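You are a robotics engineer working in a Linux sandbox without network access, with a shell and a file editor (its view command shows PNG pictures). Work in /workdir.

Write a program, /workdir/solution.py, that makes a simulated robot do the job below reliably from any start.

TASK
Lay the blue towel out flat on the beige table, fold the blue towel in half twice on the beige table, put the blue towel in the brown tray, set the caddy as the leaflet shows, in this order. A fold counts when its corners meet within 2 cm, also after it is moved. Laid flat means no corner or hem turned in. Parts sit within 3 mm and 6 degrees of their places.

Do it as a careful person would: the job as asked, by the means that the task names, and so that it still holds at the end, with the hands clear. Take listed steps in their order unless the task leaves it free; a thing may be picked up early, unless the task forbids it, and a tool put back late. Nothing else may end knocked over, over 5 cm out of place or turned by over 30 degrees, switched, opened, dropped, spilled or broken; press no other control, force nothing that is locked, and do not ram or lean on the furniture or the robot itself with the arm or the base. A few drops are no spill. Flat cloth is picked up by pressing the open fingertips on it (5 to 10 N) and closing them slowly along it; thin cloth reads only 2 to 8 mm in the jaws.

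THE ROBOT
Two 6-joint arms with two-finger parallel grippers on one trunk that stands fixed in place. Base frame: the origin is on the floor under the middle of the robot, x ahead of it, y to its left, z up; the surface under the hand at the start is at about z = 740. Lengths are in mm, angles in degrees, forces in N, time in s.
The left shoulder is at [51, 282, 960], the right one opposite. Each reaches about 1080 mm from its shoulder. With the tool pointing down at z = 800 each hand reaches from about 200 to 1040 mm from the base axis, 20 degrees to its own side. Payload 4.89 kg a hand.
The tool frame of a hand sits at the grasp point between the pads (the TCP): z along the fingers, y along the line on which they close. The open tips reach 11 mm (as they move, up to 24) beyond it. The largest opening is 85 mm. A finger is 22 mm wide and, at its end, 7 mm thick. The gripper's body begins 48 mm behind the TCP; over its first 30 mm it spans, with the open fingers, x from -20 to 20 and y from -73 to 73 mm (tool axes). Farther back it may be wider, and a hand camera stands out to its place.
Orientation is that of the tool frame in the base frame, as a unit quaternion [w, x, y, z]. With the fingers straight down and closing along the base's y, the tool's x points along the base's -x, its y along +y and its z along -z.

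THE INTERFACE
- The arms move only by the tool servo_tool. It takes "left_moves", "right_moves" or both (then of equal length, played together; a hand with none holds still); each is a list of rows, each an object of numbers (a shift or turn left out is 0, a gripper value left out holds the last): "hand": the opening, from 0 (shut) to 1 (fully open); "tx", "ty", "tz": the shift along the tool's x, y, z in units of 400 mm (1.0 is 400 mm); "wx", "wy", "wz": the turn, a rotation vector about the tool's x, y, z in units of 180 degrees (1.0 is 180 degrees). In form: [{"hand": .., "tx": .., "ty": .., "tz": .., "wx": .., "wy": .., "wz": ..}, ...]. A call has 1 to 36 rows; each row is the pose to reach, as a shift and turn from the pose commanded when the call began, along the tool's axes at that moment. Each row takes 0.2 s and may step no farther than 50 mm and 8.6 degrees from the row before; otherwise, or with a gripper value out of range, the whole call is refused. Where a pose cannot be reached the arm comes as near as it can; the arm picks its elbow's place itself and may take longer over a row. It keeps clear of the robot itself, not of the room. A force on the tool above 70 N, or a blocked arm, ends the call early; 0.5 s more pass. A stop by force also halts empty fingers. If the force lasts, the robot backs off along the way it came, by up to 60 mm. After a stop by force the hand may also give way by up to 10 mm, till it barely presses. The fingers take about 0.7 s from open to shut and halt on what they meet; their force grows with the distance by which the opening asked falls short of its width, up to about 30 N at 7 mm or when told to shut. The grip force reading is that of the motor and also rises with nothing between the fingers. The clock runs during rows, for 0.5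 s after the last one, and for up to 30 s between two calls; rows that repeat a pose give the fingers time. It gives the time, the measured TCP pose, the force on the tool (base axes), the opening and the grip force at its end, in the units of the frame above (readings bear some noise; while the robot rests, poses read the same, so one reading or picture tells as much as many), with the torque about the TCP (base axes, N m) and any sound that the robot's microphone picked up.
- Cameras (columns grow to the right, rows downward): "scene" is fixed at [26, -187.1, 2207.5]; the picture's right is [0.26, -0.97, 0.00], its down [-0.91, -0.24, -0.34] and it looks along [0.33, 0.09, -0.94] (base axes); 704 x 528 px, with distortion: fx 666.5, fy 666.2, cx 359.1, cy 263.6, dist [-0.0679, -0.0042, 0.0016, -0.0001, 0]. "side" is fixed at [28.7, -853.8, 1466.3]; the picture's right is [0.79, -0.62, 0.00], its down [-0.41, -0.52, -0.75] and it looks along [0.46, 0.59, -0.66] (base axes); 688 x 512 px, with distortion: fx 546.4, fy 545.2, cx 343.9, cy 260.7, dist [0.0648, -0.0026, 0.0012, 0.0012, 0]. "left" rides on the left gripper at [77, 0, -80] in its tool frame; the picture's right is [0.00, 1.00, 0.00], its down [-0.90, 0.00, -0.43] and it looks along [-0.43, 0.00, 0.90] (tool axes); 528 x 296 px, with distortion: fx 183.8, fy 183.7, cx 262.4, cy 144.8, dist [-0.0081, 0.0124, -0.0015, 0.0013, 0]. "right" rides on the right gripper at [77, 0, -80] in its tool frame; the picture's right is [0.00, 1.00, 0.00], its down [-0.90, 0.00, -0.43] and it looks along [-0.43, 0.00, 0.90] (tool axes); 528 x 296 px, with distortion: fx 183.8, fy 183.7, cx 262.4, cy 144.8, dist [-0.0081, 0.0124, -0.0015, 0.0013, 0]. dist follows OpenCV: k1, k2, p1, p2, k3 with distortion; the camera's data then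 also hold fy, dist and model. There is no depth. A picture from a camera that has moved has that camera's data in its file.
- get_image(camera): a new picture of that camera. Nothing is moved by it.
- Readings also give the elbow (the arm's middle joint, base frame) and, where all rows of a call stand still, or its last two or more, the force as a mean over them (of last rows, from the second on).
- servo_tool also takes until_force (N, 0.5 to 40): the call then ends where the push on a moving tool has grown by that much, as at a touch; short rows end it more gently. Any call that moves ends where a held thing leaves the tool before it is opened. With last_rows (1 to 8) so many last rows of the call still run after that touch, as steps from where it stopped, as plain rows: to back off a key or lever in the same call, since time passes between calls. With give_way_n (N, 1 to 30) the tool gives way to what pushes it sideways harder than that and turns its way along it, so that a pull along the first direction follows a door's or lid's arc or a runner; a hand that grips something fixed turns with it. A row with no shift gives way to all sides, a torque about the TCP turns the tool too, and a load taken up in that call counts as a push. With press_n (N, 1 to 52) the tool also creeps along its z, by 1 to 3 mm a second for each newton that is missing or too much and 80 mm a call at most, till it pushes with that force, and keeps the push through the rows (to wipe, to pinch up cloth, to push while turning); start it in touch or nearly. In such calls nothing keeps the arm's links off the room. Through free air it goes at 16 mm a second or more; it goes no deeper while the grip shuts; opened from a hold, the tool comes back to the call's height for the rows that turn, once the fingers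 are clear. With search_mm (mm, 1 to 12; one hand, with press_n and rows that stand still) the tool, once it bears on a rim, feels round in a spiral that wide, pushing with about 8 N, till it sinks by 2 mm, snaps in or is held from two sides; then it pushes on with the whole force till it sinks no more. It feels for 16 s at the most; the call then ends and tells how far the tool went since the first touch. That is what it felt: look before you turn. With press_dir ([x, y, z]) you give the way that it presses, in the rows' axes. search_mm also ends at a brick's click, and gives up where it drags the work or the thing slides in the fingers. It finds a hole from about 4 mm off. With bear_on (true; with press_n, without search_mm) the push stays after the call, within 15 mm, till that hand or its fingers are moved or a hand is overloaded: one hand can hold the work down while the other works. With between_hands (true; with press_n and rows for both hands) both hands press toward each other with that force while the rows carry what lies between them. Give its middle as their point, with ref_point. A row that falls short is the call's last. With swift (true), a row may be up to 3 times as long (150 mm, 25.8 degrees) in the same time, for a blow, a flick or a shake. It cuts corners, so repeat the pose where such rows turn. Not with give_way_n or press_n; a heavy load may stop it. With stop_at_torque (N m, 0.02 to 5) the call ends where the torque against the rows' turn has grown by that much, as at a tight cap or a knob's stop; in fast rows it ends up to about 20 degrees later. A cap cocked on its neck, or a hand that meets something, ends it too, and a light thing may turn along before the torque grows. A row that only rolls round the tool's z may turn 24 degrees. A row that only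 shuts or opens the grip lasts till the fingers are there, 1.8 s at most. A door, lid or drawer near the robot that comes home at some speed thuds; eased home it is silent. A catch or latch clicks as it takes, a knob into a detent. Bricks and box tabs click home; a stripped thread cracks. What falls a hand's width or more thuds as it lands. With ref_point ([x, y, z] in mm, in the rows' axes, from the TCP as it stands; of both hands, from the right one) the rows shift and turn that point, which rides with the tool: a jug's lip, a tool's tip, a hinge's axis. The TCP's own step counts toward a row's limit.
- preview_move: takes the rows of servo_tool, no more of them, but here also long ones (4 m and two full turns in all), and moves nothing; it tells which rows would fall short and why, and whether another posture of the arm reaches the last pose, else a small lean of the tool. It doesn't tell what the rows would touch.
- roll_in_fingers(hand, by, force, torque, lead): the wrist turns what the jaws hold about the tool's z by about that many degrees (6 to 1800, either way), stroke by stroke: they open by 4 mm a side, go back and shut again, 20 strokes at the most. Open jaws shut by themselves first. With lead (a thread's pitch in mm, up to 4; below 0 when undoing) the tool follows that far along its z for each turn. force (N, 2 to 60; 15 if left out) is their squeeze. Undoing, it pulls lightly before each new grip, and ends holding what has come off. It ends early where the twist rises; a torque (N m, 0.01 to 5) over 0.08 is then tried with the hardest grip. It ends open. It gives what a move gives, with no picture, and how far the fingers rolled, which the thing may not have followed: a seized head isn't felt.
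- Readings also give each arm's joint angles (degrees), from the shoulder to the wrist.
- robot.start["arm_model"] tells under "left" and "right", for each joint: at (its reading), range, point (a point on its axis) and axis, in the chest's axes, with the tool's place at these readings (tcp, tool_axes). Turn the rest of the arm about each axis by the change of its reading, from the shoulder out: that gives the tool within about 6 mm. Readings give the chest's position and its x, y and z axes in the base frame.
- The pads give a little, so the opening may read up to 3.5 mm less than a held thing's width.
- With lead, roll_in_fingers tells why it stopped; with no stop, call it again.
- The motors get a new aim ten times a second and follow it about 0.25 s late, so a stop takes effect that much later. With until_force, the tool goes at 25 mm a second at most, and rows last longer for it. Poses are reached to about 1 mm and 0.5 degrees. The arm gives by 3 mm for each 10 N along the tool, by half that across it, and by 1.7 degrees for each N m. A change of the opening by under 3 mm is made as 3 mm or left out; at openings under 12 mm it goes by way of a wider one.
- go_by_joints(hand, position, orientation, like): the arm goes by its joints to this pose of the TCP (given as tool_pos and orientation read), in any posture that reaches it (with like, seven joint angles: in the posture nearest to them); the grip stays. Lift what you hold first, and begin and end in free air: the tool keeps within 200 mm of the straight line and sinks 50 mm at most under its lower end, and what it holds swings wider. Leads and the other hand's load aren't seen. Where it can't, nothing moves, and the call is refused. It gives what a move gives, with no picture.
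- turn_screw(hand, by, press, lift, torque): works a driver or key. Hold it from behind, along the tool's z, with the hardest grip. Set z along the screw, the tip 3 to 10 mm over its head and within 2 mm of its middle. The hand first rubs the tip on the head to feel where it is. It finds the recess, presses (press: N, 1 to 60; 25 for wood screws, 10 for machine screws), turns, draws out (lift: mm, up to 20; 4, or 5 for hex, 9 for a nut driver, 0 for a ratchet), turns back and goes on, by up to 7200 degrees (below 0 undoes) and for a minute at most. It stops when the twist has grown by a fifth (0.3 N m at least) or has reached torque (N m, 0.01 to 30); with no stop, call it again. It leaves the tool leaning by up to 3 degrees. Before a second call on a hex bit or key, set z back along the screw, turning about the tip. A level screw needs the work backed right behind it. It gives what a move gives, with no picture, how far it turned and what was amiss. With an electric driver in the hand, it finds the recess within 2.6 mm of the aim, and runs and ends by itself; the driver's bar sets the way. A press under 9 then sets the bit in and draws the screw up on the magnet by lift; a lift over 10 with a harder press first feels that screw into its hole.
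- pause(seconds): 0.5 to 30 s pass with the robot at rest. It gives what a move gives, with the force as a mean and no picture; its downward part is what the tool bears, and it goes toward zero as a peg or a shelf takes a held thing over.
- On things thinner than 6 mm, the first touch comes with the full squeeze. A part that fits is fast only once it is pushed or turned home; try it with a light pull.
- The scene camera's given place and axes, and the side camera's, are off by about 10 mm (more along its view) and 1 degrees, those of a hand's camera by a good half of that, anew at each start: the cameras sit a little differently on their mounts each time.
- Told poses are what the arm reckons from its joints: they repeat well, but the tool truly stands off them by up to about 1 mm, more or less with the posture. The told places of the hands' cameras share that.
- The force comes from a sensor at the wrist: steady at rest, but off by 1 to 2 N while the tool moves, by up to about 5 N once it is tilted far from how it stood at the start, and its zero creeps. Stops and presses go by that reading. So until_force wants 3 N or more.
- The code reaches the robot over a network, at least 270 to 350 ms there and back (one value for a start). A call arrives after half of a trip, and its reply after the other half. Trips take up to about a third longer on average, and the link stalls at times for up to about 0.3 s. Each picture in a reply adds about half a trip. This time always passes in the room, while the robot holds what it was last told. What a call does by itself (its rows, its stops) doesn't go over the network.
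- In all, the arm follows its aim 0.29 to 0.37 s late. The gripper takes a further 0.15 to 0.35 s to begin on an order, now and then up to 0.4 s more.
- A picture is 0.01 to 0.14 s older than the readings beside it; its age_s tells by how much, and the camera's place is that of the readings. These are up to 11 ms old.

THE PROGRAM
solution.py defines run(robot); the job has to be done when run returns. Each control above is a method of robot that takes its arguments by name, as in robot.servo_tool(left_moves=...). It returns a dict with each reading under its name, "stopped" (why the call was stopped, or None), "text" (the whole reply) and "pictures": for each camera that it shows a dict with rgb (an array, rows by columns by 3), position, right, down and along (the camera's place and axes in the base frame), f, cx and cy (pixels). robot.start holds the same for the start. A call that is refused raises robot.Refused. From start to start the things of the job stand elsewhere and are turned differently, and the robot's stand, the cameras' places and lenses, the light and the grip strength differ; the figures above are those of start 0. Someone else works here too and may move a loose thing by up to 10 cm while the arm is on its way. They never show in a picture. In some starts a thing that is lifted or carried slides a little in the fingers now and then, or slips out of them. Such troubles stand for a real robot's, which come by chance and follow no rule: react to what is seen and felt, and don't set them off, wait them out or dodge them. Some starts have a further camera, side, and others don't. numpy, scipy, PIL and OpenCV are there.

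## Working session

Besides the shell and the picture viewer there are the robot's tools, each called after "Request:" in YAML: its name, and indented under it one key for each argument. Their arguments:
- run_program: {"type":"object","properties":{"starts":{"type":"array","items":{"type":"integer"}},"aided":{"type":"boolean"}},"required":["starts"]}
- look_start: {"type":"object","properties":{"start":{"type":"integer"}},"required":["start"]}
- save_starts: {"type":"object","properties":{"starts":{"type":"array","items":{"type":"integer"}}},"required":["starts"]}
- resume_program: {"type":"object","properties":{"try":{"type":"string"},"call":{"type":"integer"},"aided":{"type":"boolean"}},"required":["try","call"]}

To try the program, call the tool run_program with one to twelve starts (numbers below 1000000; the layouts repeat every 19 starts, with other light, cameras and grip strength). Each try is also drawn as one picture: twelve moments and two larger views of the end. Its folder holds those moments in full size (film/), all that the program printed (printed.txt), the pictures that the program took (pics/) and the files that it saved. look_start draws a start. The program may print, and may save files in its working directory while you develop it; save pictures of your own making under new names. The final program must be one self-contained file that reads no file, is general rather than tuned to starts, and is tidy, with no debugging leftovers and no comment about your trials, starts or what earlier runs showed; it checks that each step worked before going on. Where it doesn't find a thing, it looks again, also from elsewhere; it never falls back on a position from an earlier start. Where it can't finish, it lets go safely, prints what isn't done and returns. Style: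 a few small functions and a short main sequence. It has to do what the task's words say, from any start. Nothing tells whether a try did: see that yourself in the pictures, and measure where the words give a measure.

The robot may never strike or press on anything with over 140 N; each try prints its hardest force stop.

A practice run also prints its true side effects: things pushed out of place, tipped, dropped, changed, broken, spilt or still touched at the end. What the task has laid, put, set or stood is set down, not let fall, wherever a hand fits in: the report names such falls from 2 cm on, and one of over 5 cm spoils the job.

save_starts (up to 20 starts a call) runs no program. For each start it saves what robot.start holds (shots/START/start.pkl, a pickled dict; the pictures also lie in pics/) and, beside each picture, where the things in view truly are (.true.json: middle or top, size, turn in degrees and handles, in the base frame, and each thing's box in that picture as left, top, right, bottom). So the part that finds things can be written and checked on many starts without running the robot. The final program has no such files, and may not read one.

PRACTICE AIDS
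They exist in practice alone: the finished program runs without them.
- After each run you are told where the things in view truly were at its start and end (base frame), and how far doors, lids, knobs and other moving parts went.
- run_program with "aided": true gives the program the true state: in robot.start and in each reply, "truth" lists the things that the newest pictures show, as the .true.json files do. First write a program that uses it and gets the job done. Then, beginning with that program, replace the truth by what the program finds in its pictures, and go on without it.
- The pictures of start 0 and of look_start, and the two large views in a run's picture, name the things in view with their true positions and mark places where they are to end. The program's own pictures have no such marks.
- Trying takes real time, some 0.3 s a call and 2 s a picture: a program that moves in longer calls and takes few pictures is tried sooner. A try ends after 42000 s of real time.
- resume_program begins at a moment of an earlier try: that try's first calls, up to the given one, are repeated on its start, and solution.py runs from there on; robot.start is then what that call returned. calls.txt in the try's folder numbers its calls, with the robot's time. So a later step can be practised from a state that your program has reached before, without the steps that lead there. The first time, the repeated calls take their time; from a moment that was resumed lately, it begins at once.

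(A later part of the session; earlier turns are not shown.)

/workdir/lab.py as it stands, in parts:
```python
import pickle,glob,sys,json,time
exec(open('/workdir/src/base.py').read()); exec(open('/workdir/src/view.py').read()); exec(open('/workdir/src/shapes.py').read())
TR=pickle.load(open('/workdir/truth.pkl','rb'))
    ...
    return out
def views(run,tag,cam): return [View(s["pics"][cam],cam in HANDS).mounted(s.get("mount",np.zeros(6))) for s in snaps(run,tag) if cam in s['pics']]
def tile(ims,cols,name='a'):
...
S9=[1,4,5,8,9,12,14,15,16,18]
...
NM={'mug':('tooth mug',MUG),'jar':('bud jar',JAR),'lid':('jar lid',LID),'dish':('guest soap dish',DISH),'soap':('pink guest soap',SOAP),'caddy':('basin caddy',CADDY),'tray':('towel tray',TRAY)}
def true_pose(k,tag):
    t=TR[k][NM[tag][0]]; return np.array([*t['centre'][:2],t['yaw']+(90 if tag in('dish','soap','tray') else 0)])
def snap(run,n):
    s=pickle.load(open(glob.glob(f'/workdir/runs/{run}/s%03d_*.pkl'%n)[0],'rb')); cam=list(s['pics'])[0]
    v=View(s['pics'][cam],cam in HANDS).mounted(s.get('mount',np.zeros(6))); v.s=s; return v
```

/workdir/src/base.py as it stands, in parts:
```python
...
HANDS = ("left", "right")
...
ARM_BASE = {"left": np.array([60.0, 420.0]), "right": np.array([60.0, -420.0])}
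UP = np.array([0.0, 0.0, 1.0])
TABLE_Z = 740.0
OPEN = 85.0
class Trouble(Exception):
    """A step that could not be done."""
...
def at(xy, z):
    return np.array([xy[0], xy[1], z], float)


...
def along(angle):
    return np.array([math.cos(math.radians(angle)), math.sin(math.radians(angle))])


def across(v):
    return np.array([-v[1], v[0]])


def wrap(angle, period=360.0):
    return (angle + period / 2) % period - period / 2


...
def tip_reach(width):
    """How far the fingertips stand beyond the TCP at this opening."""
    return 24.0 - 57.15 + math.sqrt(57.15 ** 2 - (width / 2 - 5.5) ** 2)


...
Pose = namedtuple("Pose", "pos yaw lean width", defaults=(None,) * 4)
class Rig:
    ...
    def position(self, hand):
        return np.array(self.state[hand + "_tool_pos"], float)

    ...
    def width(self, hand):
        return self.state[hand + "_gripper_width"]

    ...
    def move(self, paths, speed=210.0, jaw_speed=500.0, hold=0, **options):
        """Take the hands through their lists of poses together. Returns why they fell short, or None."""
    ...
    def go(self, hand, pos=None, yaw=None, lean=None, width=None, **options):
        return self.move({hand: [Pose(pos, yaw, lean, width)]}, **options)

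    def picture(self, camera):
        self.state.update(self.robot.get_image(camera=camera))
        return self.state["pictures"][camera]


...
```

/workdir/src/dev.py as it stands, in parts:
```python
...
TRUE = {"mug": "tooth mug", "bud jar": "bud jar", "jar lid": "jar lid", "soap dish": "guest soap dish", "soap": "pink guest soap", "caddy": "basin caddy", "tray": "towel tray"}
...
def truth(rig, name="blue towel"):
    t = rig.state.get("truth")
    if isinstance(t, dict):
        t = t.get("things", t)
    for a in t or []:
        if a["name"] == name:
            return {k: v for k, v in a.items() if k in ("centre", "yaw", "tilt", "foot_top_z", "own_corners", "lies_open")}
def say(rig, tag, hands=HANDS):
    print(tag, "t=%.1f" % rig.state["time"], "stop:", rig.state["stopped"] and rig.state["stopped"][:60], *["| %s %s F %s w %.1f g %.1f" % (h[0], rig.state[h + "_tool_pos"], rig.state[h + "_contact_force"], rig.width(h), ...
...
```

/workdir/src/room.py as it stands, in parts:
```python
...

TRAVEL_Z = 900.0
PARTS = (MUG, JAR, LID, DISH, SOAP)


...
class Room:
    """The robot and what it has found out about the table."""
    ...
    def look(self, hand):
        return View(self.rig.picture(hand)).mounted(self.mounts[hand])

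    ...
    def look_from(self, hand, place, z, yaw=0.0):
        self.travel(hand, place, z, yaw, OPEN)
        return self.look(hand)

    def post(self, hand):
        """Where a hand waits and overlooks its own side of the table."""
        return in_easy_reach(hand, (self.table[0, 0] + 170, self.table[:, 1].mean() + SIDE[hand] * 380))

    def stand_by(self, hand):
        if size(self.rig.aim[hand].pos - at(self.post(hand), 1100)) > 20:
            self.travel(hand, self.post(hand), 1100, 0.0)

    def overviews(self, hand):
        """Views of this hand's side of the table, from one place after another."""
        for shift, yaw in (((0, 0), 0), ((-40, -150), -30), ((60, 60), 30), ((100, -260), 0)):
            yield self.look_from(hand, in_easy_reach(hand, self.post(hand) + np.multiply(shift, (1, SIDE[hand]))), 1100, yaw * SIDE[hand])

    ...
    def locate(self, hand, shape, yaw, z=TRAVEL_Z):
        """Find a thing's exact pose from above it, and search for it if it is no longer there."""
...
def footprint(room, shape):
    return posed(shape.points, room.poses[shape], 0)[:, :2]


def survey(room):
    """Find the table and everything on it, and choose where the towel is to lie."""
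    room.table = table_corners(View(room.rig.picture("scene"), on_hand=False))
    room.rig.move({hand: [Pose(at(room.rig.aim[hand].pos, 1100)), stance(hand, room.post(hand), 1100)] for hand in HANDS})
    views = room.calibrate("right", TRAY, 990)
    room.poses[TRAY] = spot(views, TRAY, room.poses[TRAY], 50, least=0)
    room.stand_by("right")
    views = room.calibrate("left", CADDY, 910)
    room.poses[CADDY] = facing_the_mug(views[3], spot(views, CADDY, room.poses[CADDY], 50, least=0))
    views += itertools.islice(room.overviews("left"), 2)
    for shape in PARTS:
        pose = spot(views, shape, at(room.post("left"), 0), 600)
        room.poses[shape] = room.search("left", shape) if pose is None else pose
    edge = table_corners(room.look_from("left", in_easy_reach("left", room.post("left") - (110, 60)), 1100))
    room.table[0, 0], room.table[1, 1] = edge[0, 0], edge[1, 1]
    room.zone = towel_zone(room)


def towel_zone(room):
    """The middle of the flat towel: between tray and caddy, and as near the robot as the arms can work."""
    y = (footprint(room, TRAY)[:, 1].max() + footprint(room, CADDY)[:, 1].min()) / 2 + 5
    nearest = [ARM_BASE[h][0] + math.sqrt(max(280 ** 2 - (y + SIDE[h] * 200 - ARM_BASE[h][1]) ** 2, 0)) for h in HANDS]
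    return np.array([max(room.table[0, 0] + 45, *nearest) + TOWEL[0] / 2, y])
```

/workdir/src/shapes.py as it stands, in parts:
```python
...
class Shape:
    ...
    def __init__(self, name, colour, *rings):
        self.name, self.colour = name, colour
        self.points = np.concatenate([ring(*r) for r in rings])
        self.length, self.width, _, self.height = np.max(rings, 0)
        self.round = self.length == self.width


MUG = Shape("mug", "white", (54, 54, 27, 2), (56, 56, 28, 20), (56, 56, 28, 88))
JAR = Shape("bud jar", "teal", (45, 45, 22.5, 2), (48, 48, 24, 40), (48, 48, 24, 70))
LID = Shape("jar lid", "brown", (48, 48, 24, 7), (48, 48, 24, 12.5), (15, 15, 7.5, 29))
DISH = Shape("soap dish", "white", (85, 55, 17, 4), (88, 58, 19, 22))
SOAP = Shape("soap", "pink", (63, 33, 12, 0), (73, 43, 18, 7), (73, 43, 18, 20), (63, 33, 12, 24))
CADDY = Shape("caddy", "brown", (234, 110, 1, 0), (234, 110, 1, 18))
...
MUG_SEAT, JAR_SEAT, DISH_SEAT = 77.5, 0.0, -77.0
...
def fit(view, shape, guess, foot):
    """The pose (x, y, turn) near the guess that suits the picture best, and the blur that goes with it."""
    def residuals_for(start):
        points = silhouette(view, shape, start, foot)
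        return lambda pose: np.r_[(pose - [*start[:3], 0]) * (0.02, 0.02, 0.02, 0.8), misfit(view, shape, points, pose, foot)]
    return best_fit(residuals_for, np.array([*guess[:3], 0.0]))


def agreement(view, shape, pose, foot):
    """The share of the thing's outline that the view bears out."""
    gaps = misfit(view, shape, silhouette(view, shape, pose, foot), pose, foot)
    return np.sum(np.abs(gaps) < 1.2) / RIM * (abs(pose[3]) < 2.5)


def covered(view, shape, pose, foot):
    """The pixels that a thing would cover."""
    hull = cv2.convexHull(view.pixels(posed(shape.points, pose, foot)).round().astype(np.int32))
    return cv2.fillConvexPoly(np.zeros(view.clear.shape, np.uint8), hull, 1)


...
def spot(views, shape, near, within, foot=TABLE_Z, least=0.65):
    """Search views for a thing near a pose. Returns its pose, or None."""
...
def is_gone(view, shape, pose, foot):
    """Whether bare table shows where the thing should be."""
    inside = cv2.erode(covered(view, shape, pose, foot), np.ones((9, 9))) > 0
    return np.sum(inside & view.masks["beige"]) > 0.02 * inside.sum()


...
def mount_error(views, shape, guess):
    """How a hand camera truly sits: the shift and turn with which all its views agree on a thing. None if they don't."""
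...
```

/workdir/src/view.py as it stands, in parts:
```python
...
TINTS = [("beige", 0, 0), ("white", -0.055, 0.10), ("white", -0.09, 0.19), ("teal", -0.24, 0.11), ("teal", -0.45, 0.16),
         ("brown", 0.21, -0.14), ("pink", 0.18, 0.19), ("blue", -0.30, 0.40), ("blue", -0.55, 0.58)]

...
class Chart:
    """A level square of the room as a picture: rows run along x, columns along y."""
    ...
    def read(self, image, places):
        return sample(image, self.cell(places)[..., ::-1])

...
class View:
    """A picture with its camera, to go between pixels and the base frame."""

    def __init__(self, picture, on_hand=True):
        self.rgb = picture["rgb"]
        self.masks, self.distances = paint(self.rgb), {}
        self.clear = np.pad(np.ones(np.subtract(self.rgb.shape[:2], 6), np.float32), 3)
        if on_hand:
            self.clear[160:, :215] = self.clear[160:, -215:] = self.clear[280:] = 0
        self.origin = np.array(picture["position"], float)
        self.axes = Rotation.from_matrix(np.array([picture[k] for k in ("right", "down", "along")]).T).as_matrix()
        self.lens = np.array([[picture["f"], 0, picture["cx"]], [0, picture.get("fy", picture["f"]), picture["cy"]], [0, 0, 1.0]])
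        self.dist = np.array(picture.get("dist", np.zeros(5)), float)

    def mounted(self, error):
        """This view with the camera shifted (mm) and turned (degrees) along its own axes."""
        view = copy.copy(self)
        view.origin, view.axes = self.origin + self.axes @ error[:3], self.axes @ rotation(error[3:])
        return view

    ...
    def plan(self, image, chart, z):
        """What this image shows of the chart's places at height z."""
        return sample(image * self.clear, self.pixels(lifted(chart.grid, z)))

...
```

View /workdir/v/a.png

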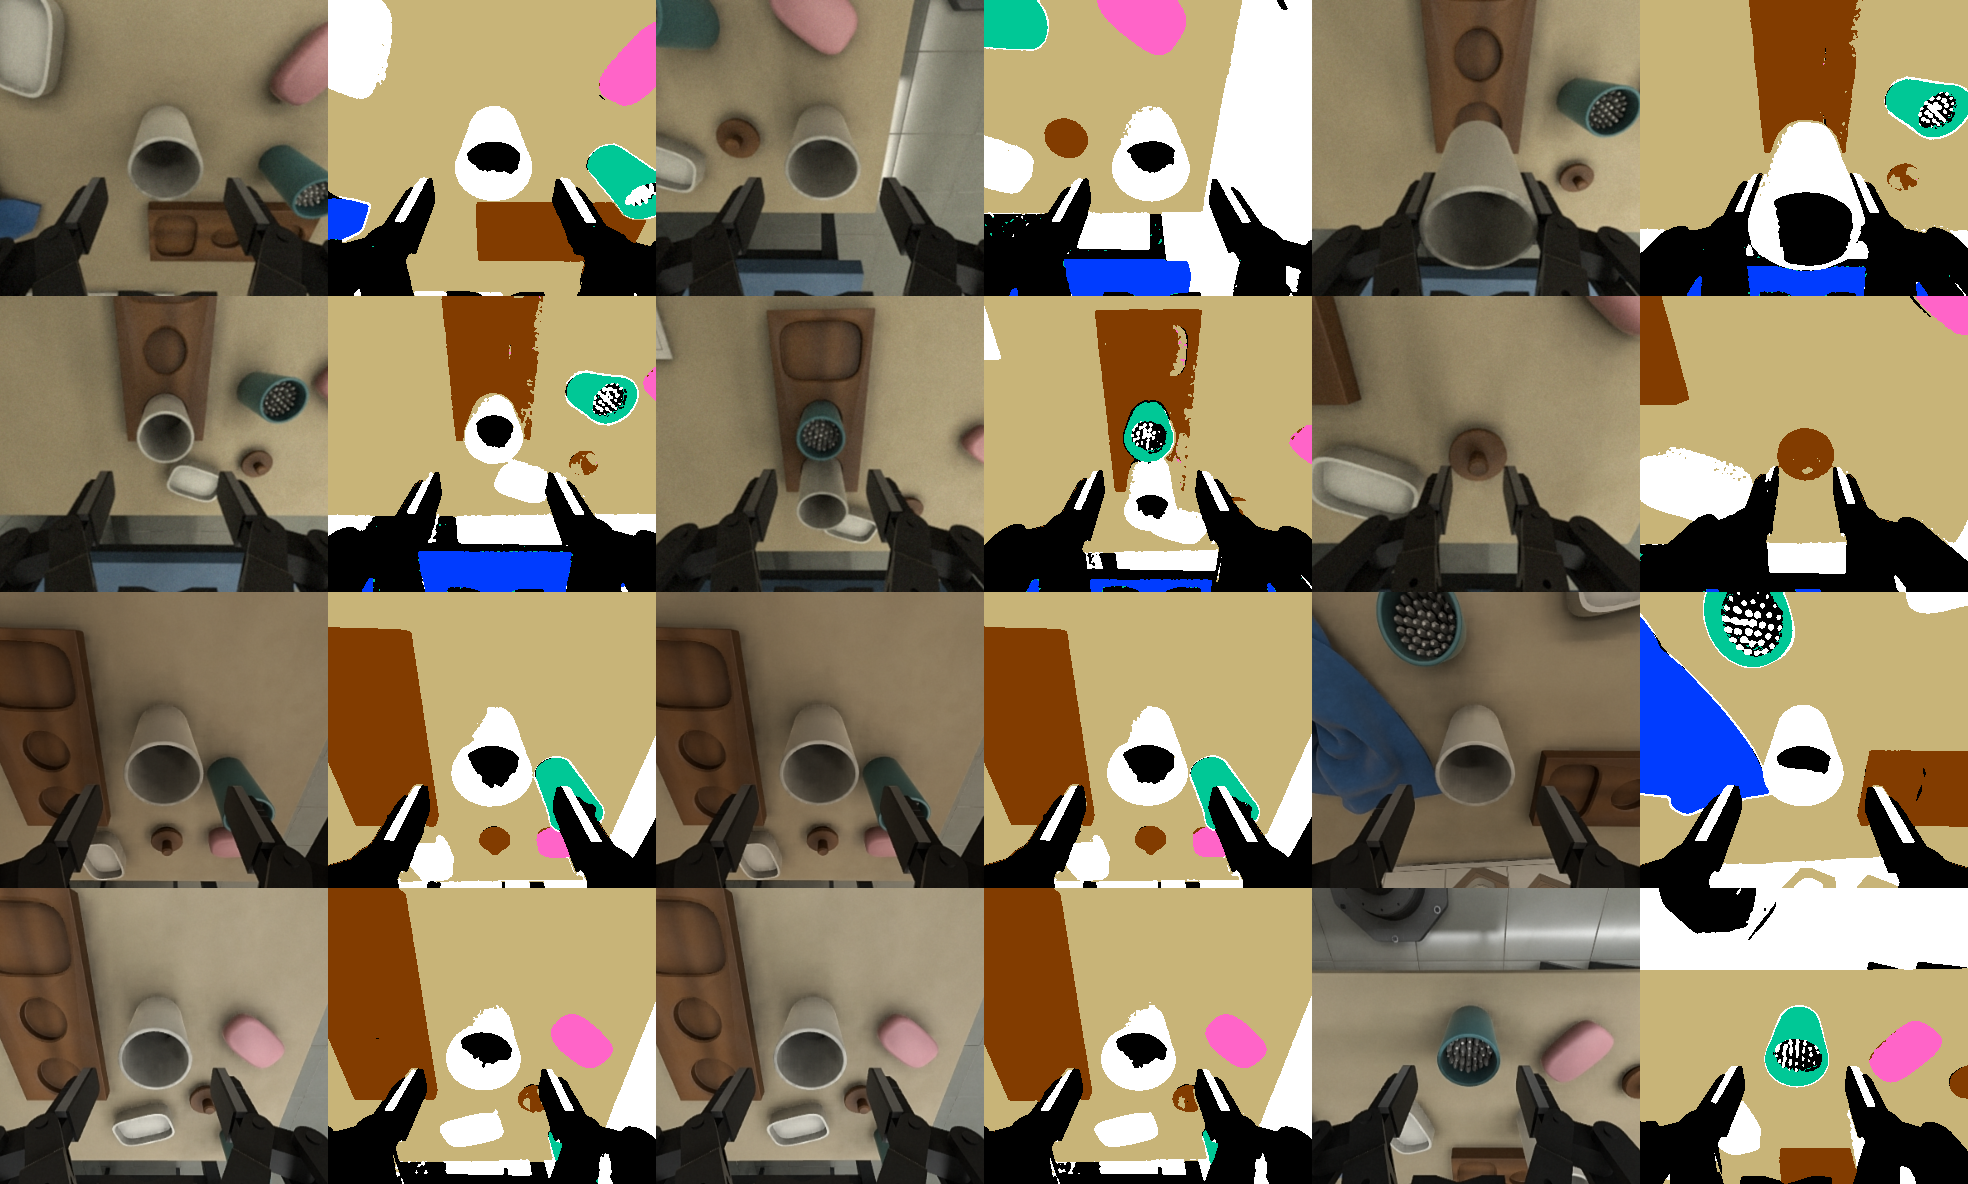

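```bash
cd /workdir && cat > t1.py <<'E'
from lab import *
import matplotlib; 
def tints(rgb):
    light = np.log(cv2.GaussianBlur(rgb.astype(np.float32), (0, 0), 0.8) + 2)
    tint = light[..., ::2] - light[..., 1:2]
    weight = np.exp(-(((tint - (0.12, -0.26)) / (0.14, 0.10)) ** 2).sum(-1) + light[..., 1])
    counts = np.histogram2d(*tint.reshape(-1, 2).T, 100, [(-0.5, 0.5)] * 2, weights=weight.ravel())[0]
    peak = np.array(np.unravel_index(ndimage.gaussian_filter(counts, 1).argmax(), counts.shape)) / 100 - 0.495
    table = np.abs(tint - peak).max(-1) < 0.03
    tint -= tint[table].mean(0)
    return tint, light[...,1]-np.median(light[table][:,1])
for run,n in [('010_start17',28),('010_start17',30),('010_start17',37),('010_start17',40),('010_start17',34)]:
    v=snap(run,n); t,sh=tints(v.rgb)
    for shape in (CADDY,LID,MUG,DISH):
        p,f=v.s['poses'][shape.name]
        m=(cv2.erode(covered(v,shape,p,f),np.ones((5,5)))>0)&v.masks['beige']&(v.clear>0)
        if m.sum()>20: print(n,shape.name,m.sum(),np.percentile(t[m],[10,50,90],axis=0).T.round(2).tolist(),np.percentile(sh[m],[10,50,90]))
    m=v.masks['beige']&(ndimage.distance_transform_edt(v.masks['beige'])>3)
    print('  table',np.percentile(t[m],[0.1,1,50,99,99.9],axis=0).T.round(2).tolist(),np.percentile(sh[m],[0.1,1,10,50,90]))
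E
sed -i 's/import matplotlib; //' t1.py; python3 t1.py
```

```text
28 caddy 631 [[-0.01, 0.11, 0.15], [-0.02, 0.01, 0.05]] [-0.56 -0.49 -0.1 ]
28 mug 71 [[-0.02, -0.01, -0.0], [0.0, 0.02, 0.03]] [0.26 0.28 0.29]
  table [[-0.02, -0.02, -0.0, 0.02, 0.13], [-0.03, -0.03, 0.0, 0.04, 0.05]] [-0.49 -0.35 -0.09  0.    0.27]
30 caddy 721 [[0.01, 0.13, 0.15], [-0.02, 0.01, 0.06]] [-0.69 -0.51 -0.32]
30 jar lid 23 [[0.13, 0.14, 0.15], [-0.02, 0.0, 0.02]] [-0.49 -0.45 -0.43]
30 mug 42 [[-0.02, -0.01, 0.01], [0.04, 0.05, 0.07]] [-0.39 -0.25 -0.21]
  table [[-0.02, -0.02, 0.0, 0.02, 0.12], [-0.03, -0.03, -0.0, 0.04, 0.05]] [-0.48 -0.33 -0.11  0.    0.26]
37 caddy 1415 [[0.05, 0.13, 0.15], [-0.01, 0.01, 0.04]] [-0.86 -0.63 -0.52]
37 mug 25 [[-0.04, -0.03, -0.01], [0.04, 0.05, 0.05]] [-0.79 -0.35 -0.29]
  table [[-0.02, -0.02, 0.0, 0.08, 0.14], [-0.04, -0.03, -0.0, 0.03, 0.04]] [-0.65 -0.4  -0.18 -0.    0.23]
40 caddy 110 [[0.0, 0.05, 0.11], [-0.03, 0.02, 0.06]] [-0.98 -0.86 -0.33]
40 jar lid 55 [[0.12, 0.13, 0.15], [-0.03, -0.0, 0.02]] [-0.79 -0.75 -0.71]
40 mug 113 [[0.0, 0.06, 0.11], [-0.04, 0.02, 0.06]] [-0.98 -0.85 -0.34]
40 soap dish 34 [[-0.04, -0.03, -0.02], [0.04, 0.04, 0.05]] [-0.55 -0.51 -0.43]
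  table [[-0.02, -0.02, 0.0, 0.02, 0.03], [-0.04, -0.03, -0.0, 0.03, 0.04]] [-0.66 -0.48 -0.22  0.01  0.18]
34 jar lid 320 [[0.09, 0.13, 0.15], [-0.01, 0.01, 0.04]] [-0.79 -0.62 -0.51]
34 soap dish 257 [[-0.03, -0.02, -0.01], [0.03, 0.04, 0.05]] [-0.59 -0.47 -0.36]
  table [[-0.03, -0.02, -0.0, 0.02, 0.11], [-0.05, -0.03, 0.0, 0.03, 0.04]] [-0.66 -0.53 -0.35  0.01  0.17]
```

```bash
cd /workdir && ls runs/009_start1 | tr '\n' ' '; ls *.py; cat exp/e7.py
```

```text
calls.txt film film.png log.txt pics printed.txt s001_start.pkl s002_cal.pkl s003_cal.pkl s004_cal.pkl s005_cal.pkl s006_cal.pkl s007_mid.pkl s008_mug.pkl s009_jar.pkl s010_lid.pkl s011_dish.pkl s012_soap.pkl s013_caddy.pkl s014_caddy.pkl s015_caddy.pkl solution.py kin.py
lab.py
show.py
solution.py
t.py
t1.py


def run(robot):
    rig = Rig(robot)
    T = np.array(truth(rig, "beige table")["top"][:2])
    snap(rig, "start", ("scene",))
    Q = {"left": T + (-170, 330), "right": T + (-170, -200)}
    for h in HANDS:
        d = distance(h, Q[h])
        Q[h] = ARM_BASE[h] + unit(Q[h] - ARM_BASE[h]) * np.clip(d, 400, 760)
    for yaw, lean, z in ((0, 0, 1100), (-70, 0, 1040), (-35, 22, 1060), (35, -18, 1060), (70, 0, 1040)):
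        poses = {h: [Pose(at(Q[h] + along(yaw) * (20 - lean * 5), z), yaw, along(yaw) * lean + lean_to_reach(h, at(Q[h], z)))] for h in HANDS}
        rig.move(poses, hold=1)
        snap(rig, "cal", HANDS)
    snap(rig, "mid", ("scene",))
    things = {n: truth(rig, n) for n in ["tooth mug", "bud jar", "jar lid", "guest soap dish", "pink guest soap", "basin caddy"]}
    rig.go("right", at(ARM_BASE["right"] + (380, 0), 1050), 0, ZERO)
    for n, t in things.items():
        if t is None: continue
        p = np.array(t["centre"][:2])
        yaw = wrap(t["yaw"] - 90, 180) if "soap" in n else 0
        rig.go("left", at(p, 900), yaw, lean_to_reach("left", at(p, 900)), hold=1)
        snap(rig, n.split()[-1], ("left",))
    for yaw in (-90, 90):
        rig.go("left", at(p, 900), yaw, hold=1)
        snap(rig, "caddy", ("left",))
    rig.go("left", at(ARM_BASE["left"] + along(-15) * 330, 900), 0, ZERO)
    for z in (900, 800, 760):
        steps = [Pose(at(ARM_BASE["left"] + along(-15) * d, z), 0, ZERO, 85) for d in (320, 300, 290, 280, 270, 260, 250, 240)]
        print(z, robot.preview_move(left_moves=rig.rows("left", steps))["text"][:600])
```

```bash
cd /workdir && cat > t1.py <<'E'
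import lab
from lab import *
def ev():
    out={}
    for k in S9:
        run=f'009_start{k}'
        vs=views(run,'cal,caddy','left')
        e=mount_error(vs,CADDY,true_pose(k,'caddy'))
        for tag in ('mug','jar','lid','dish','soap','caddy'):
            for v in views(run,tag,'left'):
                p=true_pose(k,tag); q=spot([v.mounted(e)],NM[tag][1],p+(4,-3,3),50,least=0)
                out.setdefault(tag,[]).append([*(q-p),spot.share[0]])
    for t,a in out.items():
        a=np.array(a); print(t,'rms',np.sqrt((a[:,:3]**2).mean(0)),'max',np.abs(a[:,:3]).max(0),'share',np.sort(a[:,3])[:3],a[:,3].mean())
ev()
lab.TINTS.append(("brown",0.18,0))
ev()
E
time python3 t1.py
```

```text
mug rms [0.66 0.49 4.3 ] max [1.23 1.18 6.67] share [0.93 0.95 0.98] 0.986
jar rms [ 0.73  0.82 28.23] max [ 1.05  1.52 87.89] share [0.97 1.   1.  ] 0.9970000000000001
lid rms [0.46 0.8  3.42] max [0.75 1.42 6.78] share [1. 1. 1.] 1.0
dish rms [0.58 0.56 0.49] max [1.22 0.84 1.12] share [1. 1. 1.] 1.0
soap rms [0.35 0.64 0.54] max [0.64 1.29 1.28] share [1. 1. 1.] 1.0
caddy rms [0.8  0.63 0.2 ] max [1.33 1.46 0.45] share [0.81 0.82 0.84] 0.9226666666666666
mug rms [0.62 0.5  5.09] max [1.39 1.14 8.29] share [0.93 0.96 0.99] 0.9880000000000001
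jar rms [ 0.67  0.83 28.28] max [ 1.2   1.61 88.17] share [0.97 1.   1.  ] 0.9970000000000001
lid rms [0.48 0.78 3.27] max [0.8  1.34 4.4 ] share [1. 1. 1.] 1.0
dish rms [0.65 0.54 0.49] max [1.33 0.91 0.99] share [1. 1. 1.] 1.0
soap rms [0.34 0.67 0.4 ] max [0.48 1.27 0.88] share [1. 1. 1.] 1.0
caddy rms [0.45 0.63 0.17] max [0.85 1.27 0.52] share [0.84 0.84 0.84] 0.9496666666666667
real	0m25.238s
user	0m24.532s
sys	0m0.865s
```

```bash
cd /workdir && python3 - <<'E'
import re
p='src/view.py'; s=open(p).read()
s=s.replace('''("brown", 0.21, -0.14), ("pink"''','''("brown", 0.21, -0.14), ("brown", 0.18, 0), ("pink"''')
s=s.replace('''    def __init__(self, picture, on_hand=True):''','''    def __init__(self, picture, jaws=None):''')
s=s.replace('''        if on_hand:
            self.clear[160:, :215] = self.clear[160:, -215:] = self.clear[280:] = 0
''','''        if jaws is not None:
            finger = int(268 - 0.62 * jaws)
            self.clear[160:, :finger] = self.clear[160:, -finger:] = self.clear[280:] = 0
''')
s=s.replace('"""A picture with its camera, to go between pixels and the base frame."""','"""A picture with its camera, to go between pixels and the base frame. For a hand\'s camera, jaws is the opening."""')
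open(p,'w').write(s)
p='src/room.py'; s=open(p).read()
s=s.replace('View(self.rig.picture(hand)).mounted','View(self.rig.picture(hand), self.rig.width(hand)).mounted').replace(', on_hand=False','')
s=s.replace('TRAVEL_Z = 900.0\n','TRAVEL_Z = 900.0\nTOWEL_WIDTH, TOWEL_LENGTH = 270.0, 455.0\n').replace('TOWEL[0]','TOWEL_WIDTH')
open(p,'w').write(s)
p='src/shapes.py'; s=open(p).read()
s=s.replace('''    inside = cv2.erode(covered(view, shape, pose, foot), np.ones((9, 9))) > 0
    return np.sum(inside & view.masks["beige"]) > 0.02 * inside.sum()''','''    inside = cv2.erode(covered(view, shape, pose, foot), np.ones((5, 5))) * view.clear > 0
    return np.sum(inside & view.masks["beige"]) > 0.2 * inside.sum()''')
open(p,'w').write(s)
p='lab.py'; s=open(p).read()
s=s.replace('View(s["pics"][cam],cam in HANDS)','View(s["pics"][cam],s["state"][cam+"_gripper_width"] if cam in HANDS else None)').replace("View(s['pics'][cam],cam in HANDS)",'View(s["pics"][cam],s["state"][cam+"_gripper_width"] if cam in HANDS else None)')
open(p,'w').write(s)
E
cat > src/parts.py <<'E'


# ---------------------------------------------------------------- the caddy's parts

# span: what the jaws close on; tips: the fingertips' height above the foot; turn: the hand's yaw from the part's
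# length; side: how far to the hand's left the part's middle lies; play: how much wider the jaws open.
Grip = namedtuple("Grip", "span tips turn side play")
GRIPS = {MUG: Grip(56, 48, 0, 0, 20), JAR: Grip(48, 34, 0, 0, 20), LID: Grip(15, 15, 0, 0, 20),
         DISH: Grip(4, 10.5, 0, 27, 20), SOAP: Grip(73, 12, 90, 0, 12)}
SEAT_DEPTH = 10.0
TOWEL_ROOM = 320.0


def hand_place(shape, pose, yaw):
    return pose[:2] - across(along(yaw)) * GRIPS[shape].side


def hand_height(shape, foot):
    return foot + GRIPS[shape].tips + tip_reach(GRIPS[shape].span)


def finger_room(room, shape, pose, yaw):
    """The least gap between the open hand, down at this part, and the other parts."""
    grip, gaps = GRIPS[shape], [60.0]
    for other in PARTS:
        if other is not shape:
            knuckles = room.feet[other] + other.height > room.feet[shape] + grip.tips + 25
            half = np.array([20 if knuckles else 11, (grip.span + grip.play) / 2 + (33 if knuckles else 8)])
            offsets = (footprint(room, other) - hand_place(shape, pose, yaw)) @ np.c_[along(yaw), across(along(yaw))]
            gaps.append((np.abs(offsets) - half).max(1).min())
    return min(gaps)


def best_yaw(room, shape, wish):
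    """A yaw that suits the part, leaves the fingers room and is near the wished one."""
    pose = room.poses[shape]
    yaws = np.arange(-90, 91, 15) if shape.round else wrap(pose[2] + GRIPS[shape].turn + np.array([0, 180]))
    return max((y for y in yaws if abs(y) <= 120), key=lambda y: min(finger_room(room, shape, pose, y), 12) - abs(y - wish) / 60)


def pick(room, shape, wish):
    """Take a part with the left hand."""
    rig, grip = room.rig, GRIPS[shape]
    for _ in range(5):
        yaw = best_yaw(room, shape, wish)
        pose, foot = room.locate("left", shape, yaw, room.feet[shape] + shape.height + 80), room.feet[shape]
        yaw = best_yaw(room, shape, yaw)
        place = hand_place(shape, pose, yaw)
        rig.go("left", at(place, foot + shape.height + 32), yaw, np.zeros(2), grip.span + grip.play, hold=1)
        if is_gone(room.look("left"), shape, pose, foot):
            continue
        if not rig.go("left", at(place, hand_height(shape, foot)), until_force=6):
            rig.go("left", width=grip.span + 4, jaw_speed=50)
            rig.go("left", width=max(grip.span - 12, 0))
            say(rig, "grip " + shape.name, ["left"])
            if holds(rig, shape):
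                return
            rig.go("left", width=grip.span + grip.play)
        rig.go("left", at(place, foot + shape.height + 80))
    raise Trouble(f"the {shape.name} could not be gripped")


def holds(rig, shape):
    return max(GRIPS[shape].span - 6, 1.5) < rig.width("left") < GRIPS[shape].span + 4


def carry_height(room, shape, start, end):
    """The least height of the part's foot at which it and the hand clear what stands on the way."""
    way, foot = np.linspace(start[:2], end[:2], 30), TABLE_Z
    for other in (CADDY, *PARTS):
        if other is not shape:
            outline = cv2.convexHull(footprint(room, other).astype(np.float32))
            gap = -max(cv2.pointPolygonTest(outline, tuple(map(float, p)), True) for p in way)
            top = room.feet[other] + other.height
            if gap < 80 + GRIPS[shape].side:
                foot = max(foot, top if gap < shape.length / 2 + 14 + GRIPS[shape].side else top - GRIPS[shape].tips - 22)
    return foot + 14


def carry(room, shape, target, yaw):
    """Bring the held part over its target. Returns whether it arrived there in the hand."""
    rig, place, here = room.rig, hand_place(shape, target, yaw), room.rig.aim["left"].pos
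    high = hand_height(shape, carry_height(room, shape, here, target))
    why = rig.move({"left": [Pose(at(here, high)), Pose(at(place, high), yaw)]}, speed=160, hold=1)
    return not why and holds(rig, shape)


def lower(room, shape, foot):
    """Lower the held part till it touches. Returns by how much its foot then stands above this height."""
    rig = room.rig
    rest = at(rig.aim["left"].pos, hand_height(shape, foot))
    rig.go("left", at(rest, min(rest[2] + 24, rig.aim["left"].pos[2])), speed=120)
    rig.go("left", rest - UP * 6, speed=20, until_force=4)
    say(rig, "down %.1f" % (rig.position("left")[2] - rest[2]), ["left"])
    return rig.position("left")[2] - rest[2]


def insert(room, shape, foot):
    """Lower the held part into its seat, and feel for that if it stops on the rim. Returns whether it is in."""
    rig, gap = room.rig, lower(room, shape, foot)
    if shape is SOAP:
        return -3 < gap < 11
    if 3 < gap < SEAT_DEPTH + 4:
        rig.go("left", hold=2, press_n=8, search_mm=5)
        gap = rig.position("left")[2] - hand_height(shape, foot)
        say(rig, "sought %.1f" % gap, ["left"])
        print(rig.state["text"].split("\n")[0][:300])
    return abs(gap) < 3.5


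def release(room, shape, pose, foot):
    rig = room.rig
    rig.go("left", width=min(GRIPS[shape].span + 12, OPEN), jaw_speed=60, hold=1)
    rig.go("left", at(rig.aim["left"].pos, max(foot + shape.height + 80, rig.aim["left"].pos[2])), speed=150)
    room.poses[shape], room.feet[shape] = pose, foot


def set_down(room, shape, pose, yaw):
    """Stand the held part on the table; if it has left the hand, note where that was."""
    if holds(room.rig, shape) and carry(room, shape, pose, yaw):
        room.look("left")
        lower(room, shape, TABLE_Z)
    release(room, shape, at(room.rig.aim["left"].pos[:2] + across(along(yaw)) * GRIPS[shape].side, pose[2]), TABLE_Z)


def parking_place(room, shape):
    """The roomiest spot of bare table beyond the towel's zone that the left arm reaches well."""
    view = next(room.overviews("left"))
    chart = Chart(room.post("left"), 400, 5.0)
    bare = view.plan(view.masks["beige"], chart, TABLE_Z) > 0.5
    x, y = np.moveaxis(chart.grid, -1, 0)
    gaps = ndimage.distance_transform_edt(bare | (y < room.zone[1] + TOWEL_ROOM - 30)) * chart.step
    reach = np.linalg.norm(chart.grid - ARM_BASE["left"], axis=-1)
    fits = (y > room.zone[1] + TOWEL_ROOM + shape.length / 2) & (x < footprint(room, CADDY)[:, 0].max()) & (reach > 310) & (reach < 850)
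    merit = np.where(fits, np.minimum(gaps, 75) - np.linalg.norm(chart.grid - room.poses[shape][:2], axis=-1) / 100, 0)
    if merit.max() < shape.length / 2:
        raise Trouble(f"there is no room to put the {shape.name} aside")
    return chart.place(np.unravel_index(merit.argmax(), merit.shape))


def clear_the_zone(room):
    """Put the parts that stand in the towel's way aside."""
    for shape in PARTS * 3:
        if footprint(room, shape)[:, 1].min() < room.zone[1] + TOWEL_ROOM - 15:
            place = parking_place(room, shape)
            pick(room, shape, 0)
            set_down(room, shape, at(place, room.poses[shape][2]), room.rig.aim["left"].yaw)


def seat(room, shape):
    """Where the leaflet puts a part: its pose, the height of its foot, and the yaw of the hand that sets it."""
    caddy, floor = room.poses[CADDY], TABLE_Z + CADDY.height - SEAT_DEPTH
    yaw = wrap(caddy[2])
    offset = {MUG: MUG_SEAT, JAR: JAR_SEAT, LID: JAR_SEAT, DISH: DISH_SEAT, SOAP: DISH_SEAT}[shape]
    foot = floor + {LID: JAR.height - 7, SOAP: 4}.get(shape, 0)
    return at(caddy[:2] + along(yaw) * offset, yaw - 90), foot, yaw - 90 * (shape is DISH)


def is_seated(room, shape):
    """Look at the caddy, and tell whether the part sits in its place."""
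    room.locate("left", CADDY, 0, 940)
    target, foot, _ = seat(room, shape)
    view = room.look_from("left", target, 940, 0)
    pose = spot([view], shape, target, 20, foot, 0.0)
    print("SET", shape.name, "off", (pose - target).round(1), spot.share, "target", target.round(1), truth(room.rig, TRUE[shape.name]), truth(room.rig, TRUE["caddy"]))
    return True


def set_part(room, shape):
    """Put a part in its place in the caddy; if it doesn't go in, stand it back and take it anew."""
    for _ in range(5):
        target, foot, yaw = seat(room, shape)
        pick(room, shape, yaw)
        room.look("left")
        origin, origin_yaw = room.poses[shape], room.rig.aim["left"].yaw
        arrived = carry(room, shape, target, yaw)
        view = room.look("left")
        seen = fit(view, CADDY, room.poses[CADDY], TABLE_Z)
        print("HOVER caddy", seen[:3] - room.poses[CADDY], agreement(view, CADDY, seen, TABLE_Z), is_gone(view, CADDY, room.poses[CADDY], TABLE_Z))
        if arrived and insert(room, shape, foot):
            room.look("left")
            release(room, shape, target, foot)
        else:
            set_down(room, shape, origin, origin_yaw)
        if is_seated(room, shape) and room.feet[shape] == foot:
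            return
    raise Trouble(f"the {shape.name} could not be set in its place")
E
cat > exp/e8.py <<'E'


def run(robot):
    room = Room(robot)
    survey(room)
    print("SURVEY", room.table, room.zone, room.mounts, {s.name: p for s, p in room.poses.items()})
    clear_the_zone(room)
    room.locate("left", CADDY, 0, 940)
    for shape in PARTS:
        set_part(room, shape)
    room.stand_by("left")
E
./mk.sh src/base.py src/view.py src/shapes.py src/room.py src/parts.py src/dev.py exp/e8.py
```

```text
772 /workdir/solution.py
```

Request:
run_program:
  starts: [14,17,18,5]
  aided: true

```text
start 14: the program ran to its end; ended at 292 s after 174 calls; force stops 0; side effects: none; picture: runs/011_start14/film.png
truly, at the start (base frame, mm): blue towel middle [446.0, -318.0, 760.0], its own corners [[369.0, -328.0, 743.0], [498.0, -412.0, 745.0], [545.0, -172.0, 744.0], [328.0, -320.0, 765.0]], 32% lying open; beige table top [578.0, -300.0, 740.0], turned -90.0 degrees; brown tray top [418.0, -680.0, 745.0], turned -90.0 degrees; tooth mug middle [456.0, -132.0, 784.0], turned 65.0 degrees; bud jar middle [361.0, -165.0, 775.0], turned -38.0 degrees; jar lid middle [401.0, 222.0, 754.0], turned -89.0 degrees; guest soap dish middle [316.0, -16.0, 751.0], turned 12.0 degrees; pink guest soap middle [302.0, 219.0, 752.0], turned 94.0 degrees; basin caddy middle [538.0, 65.0, 749.0], turned -90.0 degrees; towel tray middle [418.0, -680.0, 757.0], turned -90.0 degrees; leaflet middle [796.0, -169.0, 873.0], turned -85.0 degrees
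truly, at the end (base frame, mm): blue towel middle [446.0, -318.0, 760.0], its own corners [[369.0, -328.0, 743.0], [498.0, -412.0, 745.0], [545.0, -172.0, 744.0], [328.0, -320.0, 765.0]], 32% lying open; beige table top [578.0, -300.0, 740.0], turned -90.0 degrees; brown tray top [418.0, -680.0, 745.0], turned -90.0 degrees; tooth mug middle [539.0, 141.0, 792.0], turned 65.0 degrees; bud jar middle [540.0, 64.0, 783.0], turned -39.0 degrees; jar lid middle [540.0, 63.0, 825.0], turned -88.0 degrees; guest soap dish middle [540.0, -14.0, 759.0], turned 90.0 degrees; pink guest soap middle [539.0, -13.0, 772.0], turned 91.0 degrees; towel tray middle [418.0, -680.0, 757.0], turned -90.0 degrees; basin caddy middle [539.0, 64.0, 749.0], turned -90.0 degrees

start 17: the program ran to its end; ended at 262 s after 159 calls; force stops 0; side effects: none; picture: runs/011_start17/film.png
truly, at the start (base frame, mm): blue towel middle [775.0, -90.0, 761.0], its own corners [[714.0, -91.0, 743.0], [818.0, -172.0, 743.0], [840.0, 43.0, 743.0], [667.0, -87.0, 758.0]], 29% lying open; beige table top [928.0, -50.0, 740.0], turned -90.0 degrees; brown tray top [768.0, -430.0, 745.0], turned -90.0 degrees; tooth mug middle [724.0, 220.0, 784.0], turned -96.0 degrees; bud jar middle [767.0, 362.0, 775.0], turned 142.0 degrees; jar lid middle [744.0, 476.0, 754.0], turned -160.0 degrees; guest soap dish middle [638.0, 91.0, 751.0], turned 68.0 degrees; pink guest soap middle [656.0, 358.0, 752.0], turned 56.0 degrees; basin caddy middle [888.0, 315.0, 749.0], turned -90.0 degrees; towel tray middle [768.0, -430.0, 757.0], turned -90.0 degrees
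truly, at the end (base frame, mm): blue towel middle [775.0, -90.0, 761.0], its own corners [[714.0, -91.0, 743.0], [818.0, -172.0, 743.0], [840.0, 43.0, 743.0], [667.0, -87.0, 758.0]], 29% lying open; beige table top [928.0, -50.0, 740.0], turned -90.0 degrees; brown tray top [768.0, -430.0, 745.0], turned -90.0 degrees; tooth mug middle [887.0, 392.0, 792.0], turned -95.0 degrees; bud jar middle [889.0, 314.0, 783.0], turned 143.0 degrees; jar lid middle [888.0, 314.0, 825.0], turned -160.0 degrees; guest soap dish middle [890.0, 237.0, 759.0], turned 90.0 degrees; pink guest soap middle [889.0, 238.0, 772.0], turned 90.0 degrees; towel tray middle [768.0, -430.0, 757.0], turned -90.0 degrees; basin caddy middle [889.0, 315.0, 749.0], turned -90.0 degrees

start 18: the program ran to its end; ended at 309 s after 183 calls; force stops 0; side effects: none; picture: runs/011_start18/film.png
truly, at the start (base frame, mm): blue towel middle [504.0, 22.0, 761.0], its own corners [[444.0, 12.0, 743.0], [552.0, -61.0, 743.0], [575.0, 168.0, 744.0], [406.0, -4.0, 756.0]], 30% lying open; beige table top [628.0, 50.0, 740.0], turned -90.0 degrees; brown tray top [468.0, -330.0, 745.0], turned -90.0 degrees; tooth mug middle [462.0, 420.0, 784.0], turned -44.0 degrees; bud jar middle [324.0, 329.0, 775.0], turned -124.0 degrees; jar lid middle [395.0, 539.0, 754.0], turned 143.0 degrees; guest soap dish middle [470.0, 238.0, 751.0], turned 109.0 degrees; pink guest soap middle [351.0, 443.0, 752.0], turned -129.0 degrees; basin caddy middle [588.0, 415.0, 749.0], turned -90.0 degrees; leaflet middle [808.0, 148.0, 873.0], turned -91.0 degrees
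truly, at the end (base frame, mm): blue towel middle [504.0, 22.0, 761.0], its own corners [[444.0, 12.0, 743.0], [552.0, -61.0, 743.0], [575.0, 168.0, 744.0], [406.0, -4.0, 756.0]], 30% lying open; beige table top [628.0, 50.0, 740.0], turned -90.0 degrees; brown tray top [468.0, -330.0, 745.0], turned -90.0 degrees; tooth mug middle [588.0, 491.0, 792.0], turned -44.0 degrees; bud jar middle [588.0, 414.0, 783.0], turned -124.0 degrees; jar lid middle [588.0, 414.0, 825.0], turned 143.0 degrees; guest soap dish middle [589.0, 337.0, 759.0], turned 90.0 degrees; pink guest soap middle [589.0, 336.0, 772.0], turned -90.0 degrees; towel tray middle [468.0, -330.0, 757.0], turned -90.0 degrees; basin caddy middle [588.0, 414.0, 749.0], turned -90.0 degrees

start 5: the program crashed; ended at 184 s after 103 calls; force stops 0; side effects: none; picture: runs/011_start5/film.png
truly, at the start (base frame, mm): blue towel middle [747.0, -122.0, 761.0], its own corners [[688.0, -149.0, 743.0], [821.0, -169.0, 743.0], [768.0, 47.0, 744.0], [667.0, -187.0, 762.0]], 30% lying open; beige table top [878.0, -100.0, 740.0], turned -90.0 degrees; brown tray top [718.0, -480.0, 745.0], turned -90.0 degrees; tooth mug middle [646.0, 451.0, 784.0], turned -36.0 degrees; bud jar middle [802.0, 433.0, 775.0], turned -83.0 degrees; jar lid middle [621.0, 244.0, 754.0], turned 17.0 degrees; guest soap dish middle [680.0, 83.0, 751.0], turned 149.0 degrees; pink guest soap middle [732.0, 226.0, 752.0], turned -6.0 degrees; basin caddy middle [838.0, 265.0, 749.0], turned -90.0 degrees
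truly, at the end (base frame, mm): blue towel middle [747.0, -122.0, 761.0], its own corners [[688.0, -149.0, 743.0], [821.0, -169.0, 743.0], [768.0, 47.0, 744.0], [667.0, -187.0, 762.0]], 30% lying open; beige table top [878.0, -100.0, 740.0], turned -90.0 degrees; brown tray top [718.0, -480.0, 745.0], turned -90.0 degrees; tooth mug middle [642.0, 507.0, 768.0], turned 19.0 degrees; bud jar middle [802.0, 433.0, 775.0], turned -83.0 degrees; jar lid middle [621.0, 244.0, 754.0], turned 17.0 degrees; guest soap dish middle [682.0, 325.0, 751.0], turned 149.0 degrees; pink guest soap middle [585.0, 365.0, 752.0], turned -6.0 degrees; towel tray middle [718.0, -480.0, 757.0], turned -90.0 degrees; basin caddy middle [838.0, 265.0, 749.0], turned -90.0 degrees
Traceback (most recent call last):
  File "solution.py", line 771, in run
    set_part(room, shape)
    ~~~~~~~~^^^^^^^^^^^^^
  File "solution.py", line 705, in set_part
    pick(room, shape, yaw)
    ~~~~^^^^^^^^^^^^^^^^^^
  File "solution.py", line 578, in pick
    pose, foot = room.locate("left", shape, yaw, room.feet[shape] + shape.height + 80), room.feet[shape]
                 ~~~~~~~~~~~^^^^^^^^^^^^^^^^^^^^^^^^^^^^^^^^^^^^^^^^^^^^^^^^^^^^^^^^^^
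  File "solution.py", line 488, in locate
    raise Trouble(f"the {shape.name} is not clearly seen")
<run_path>.Trouble: the mug is not clearly seen
```

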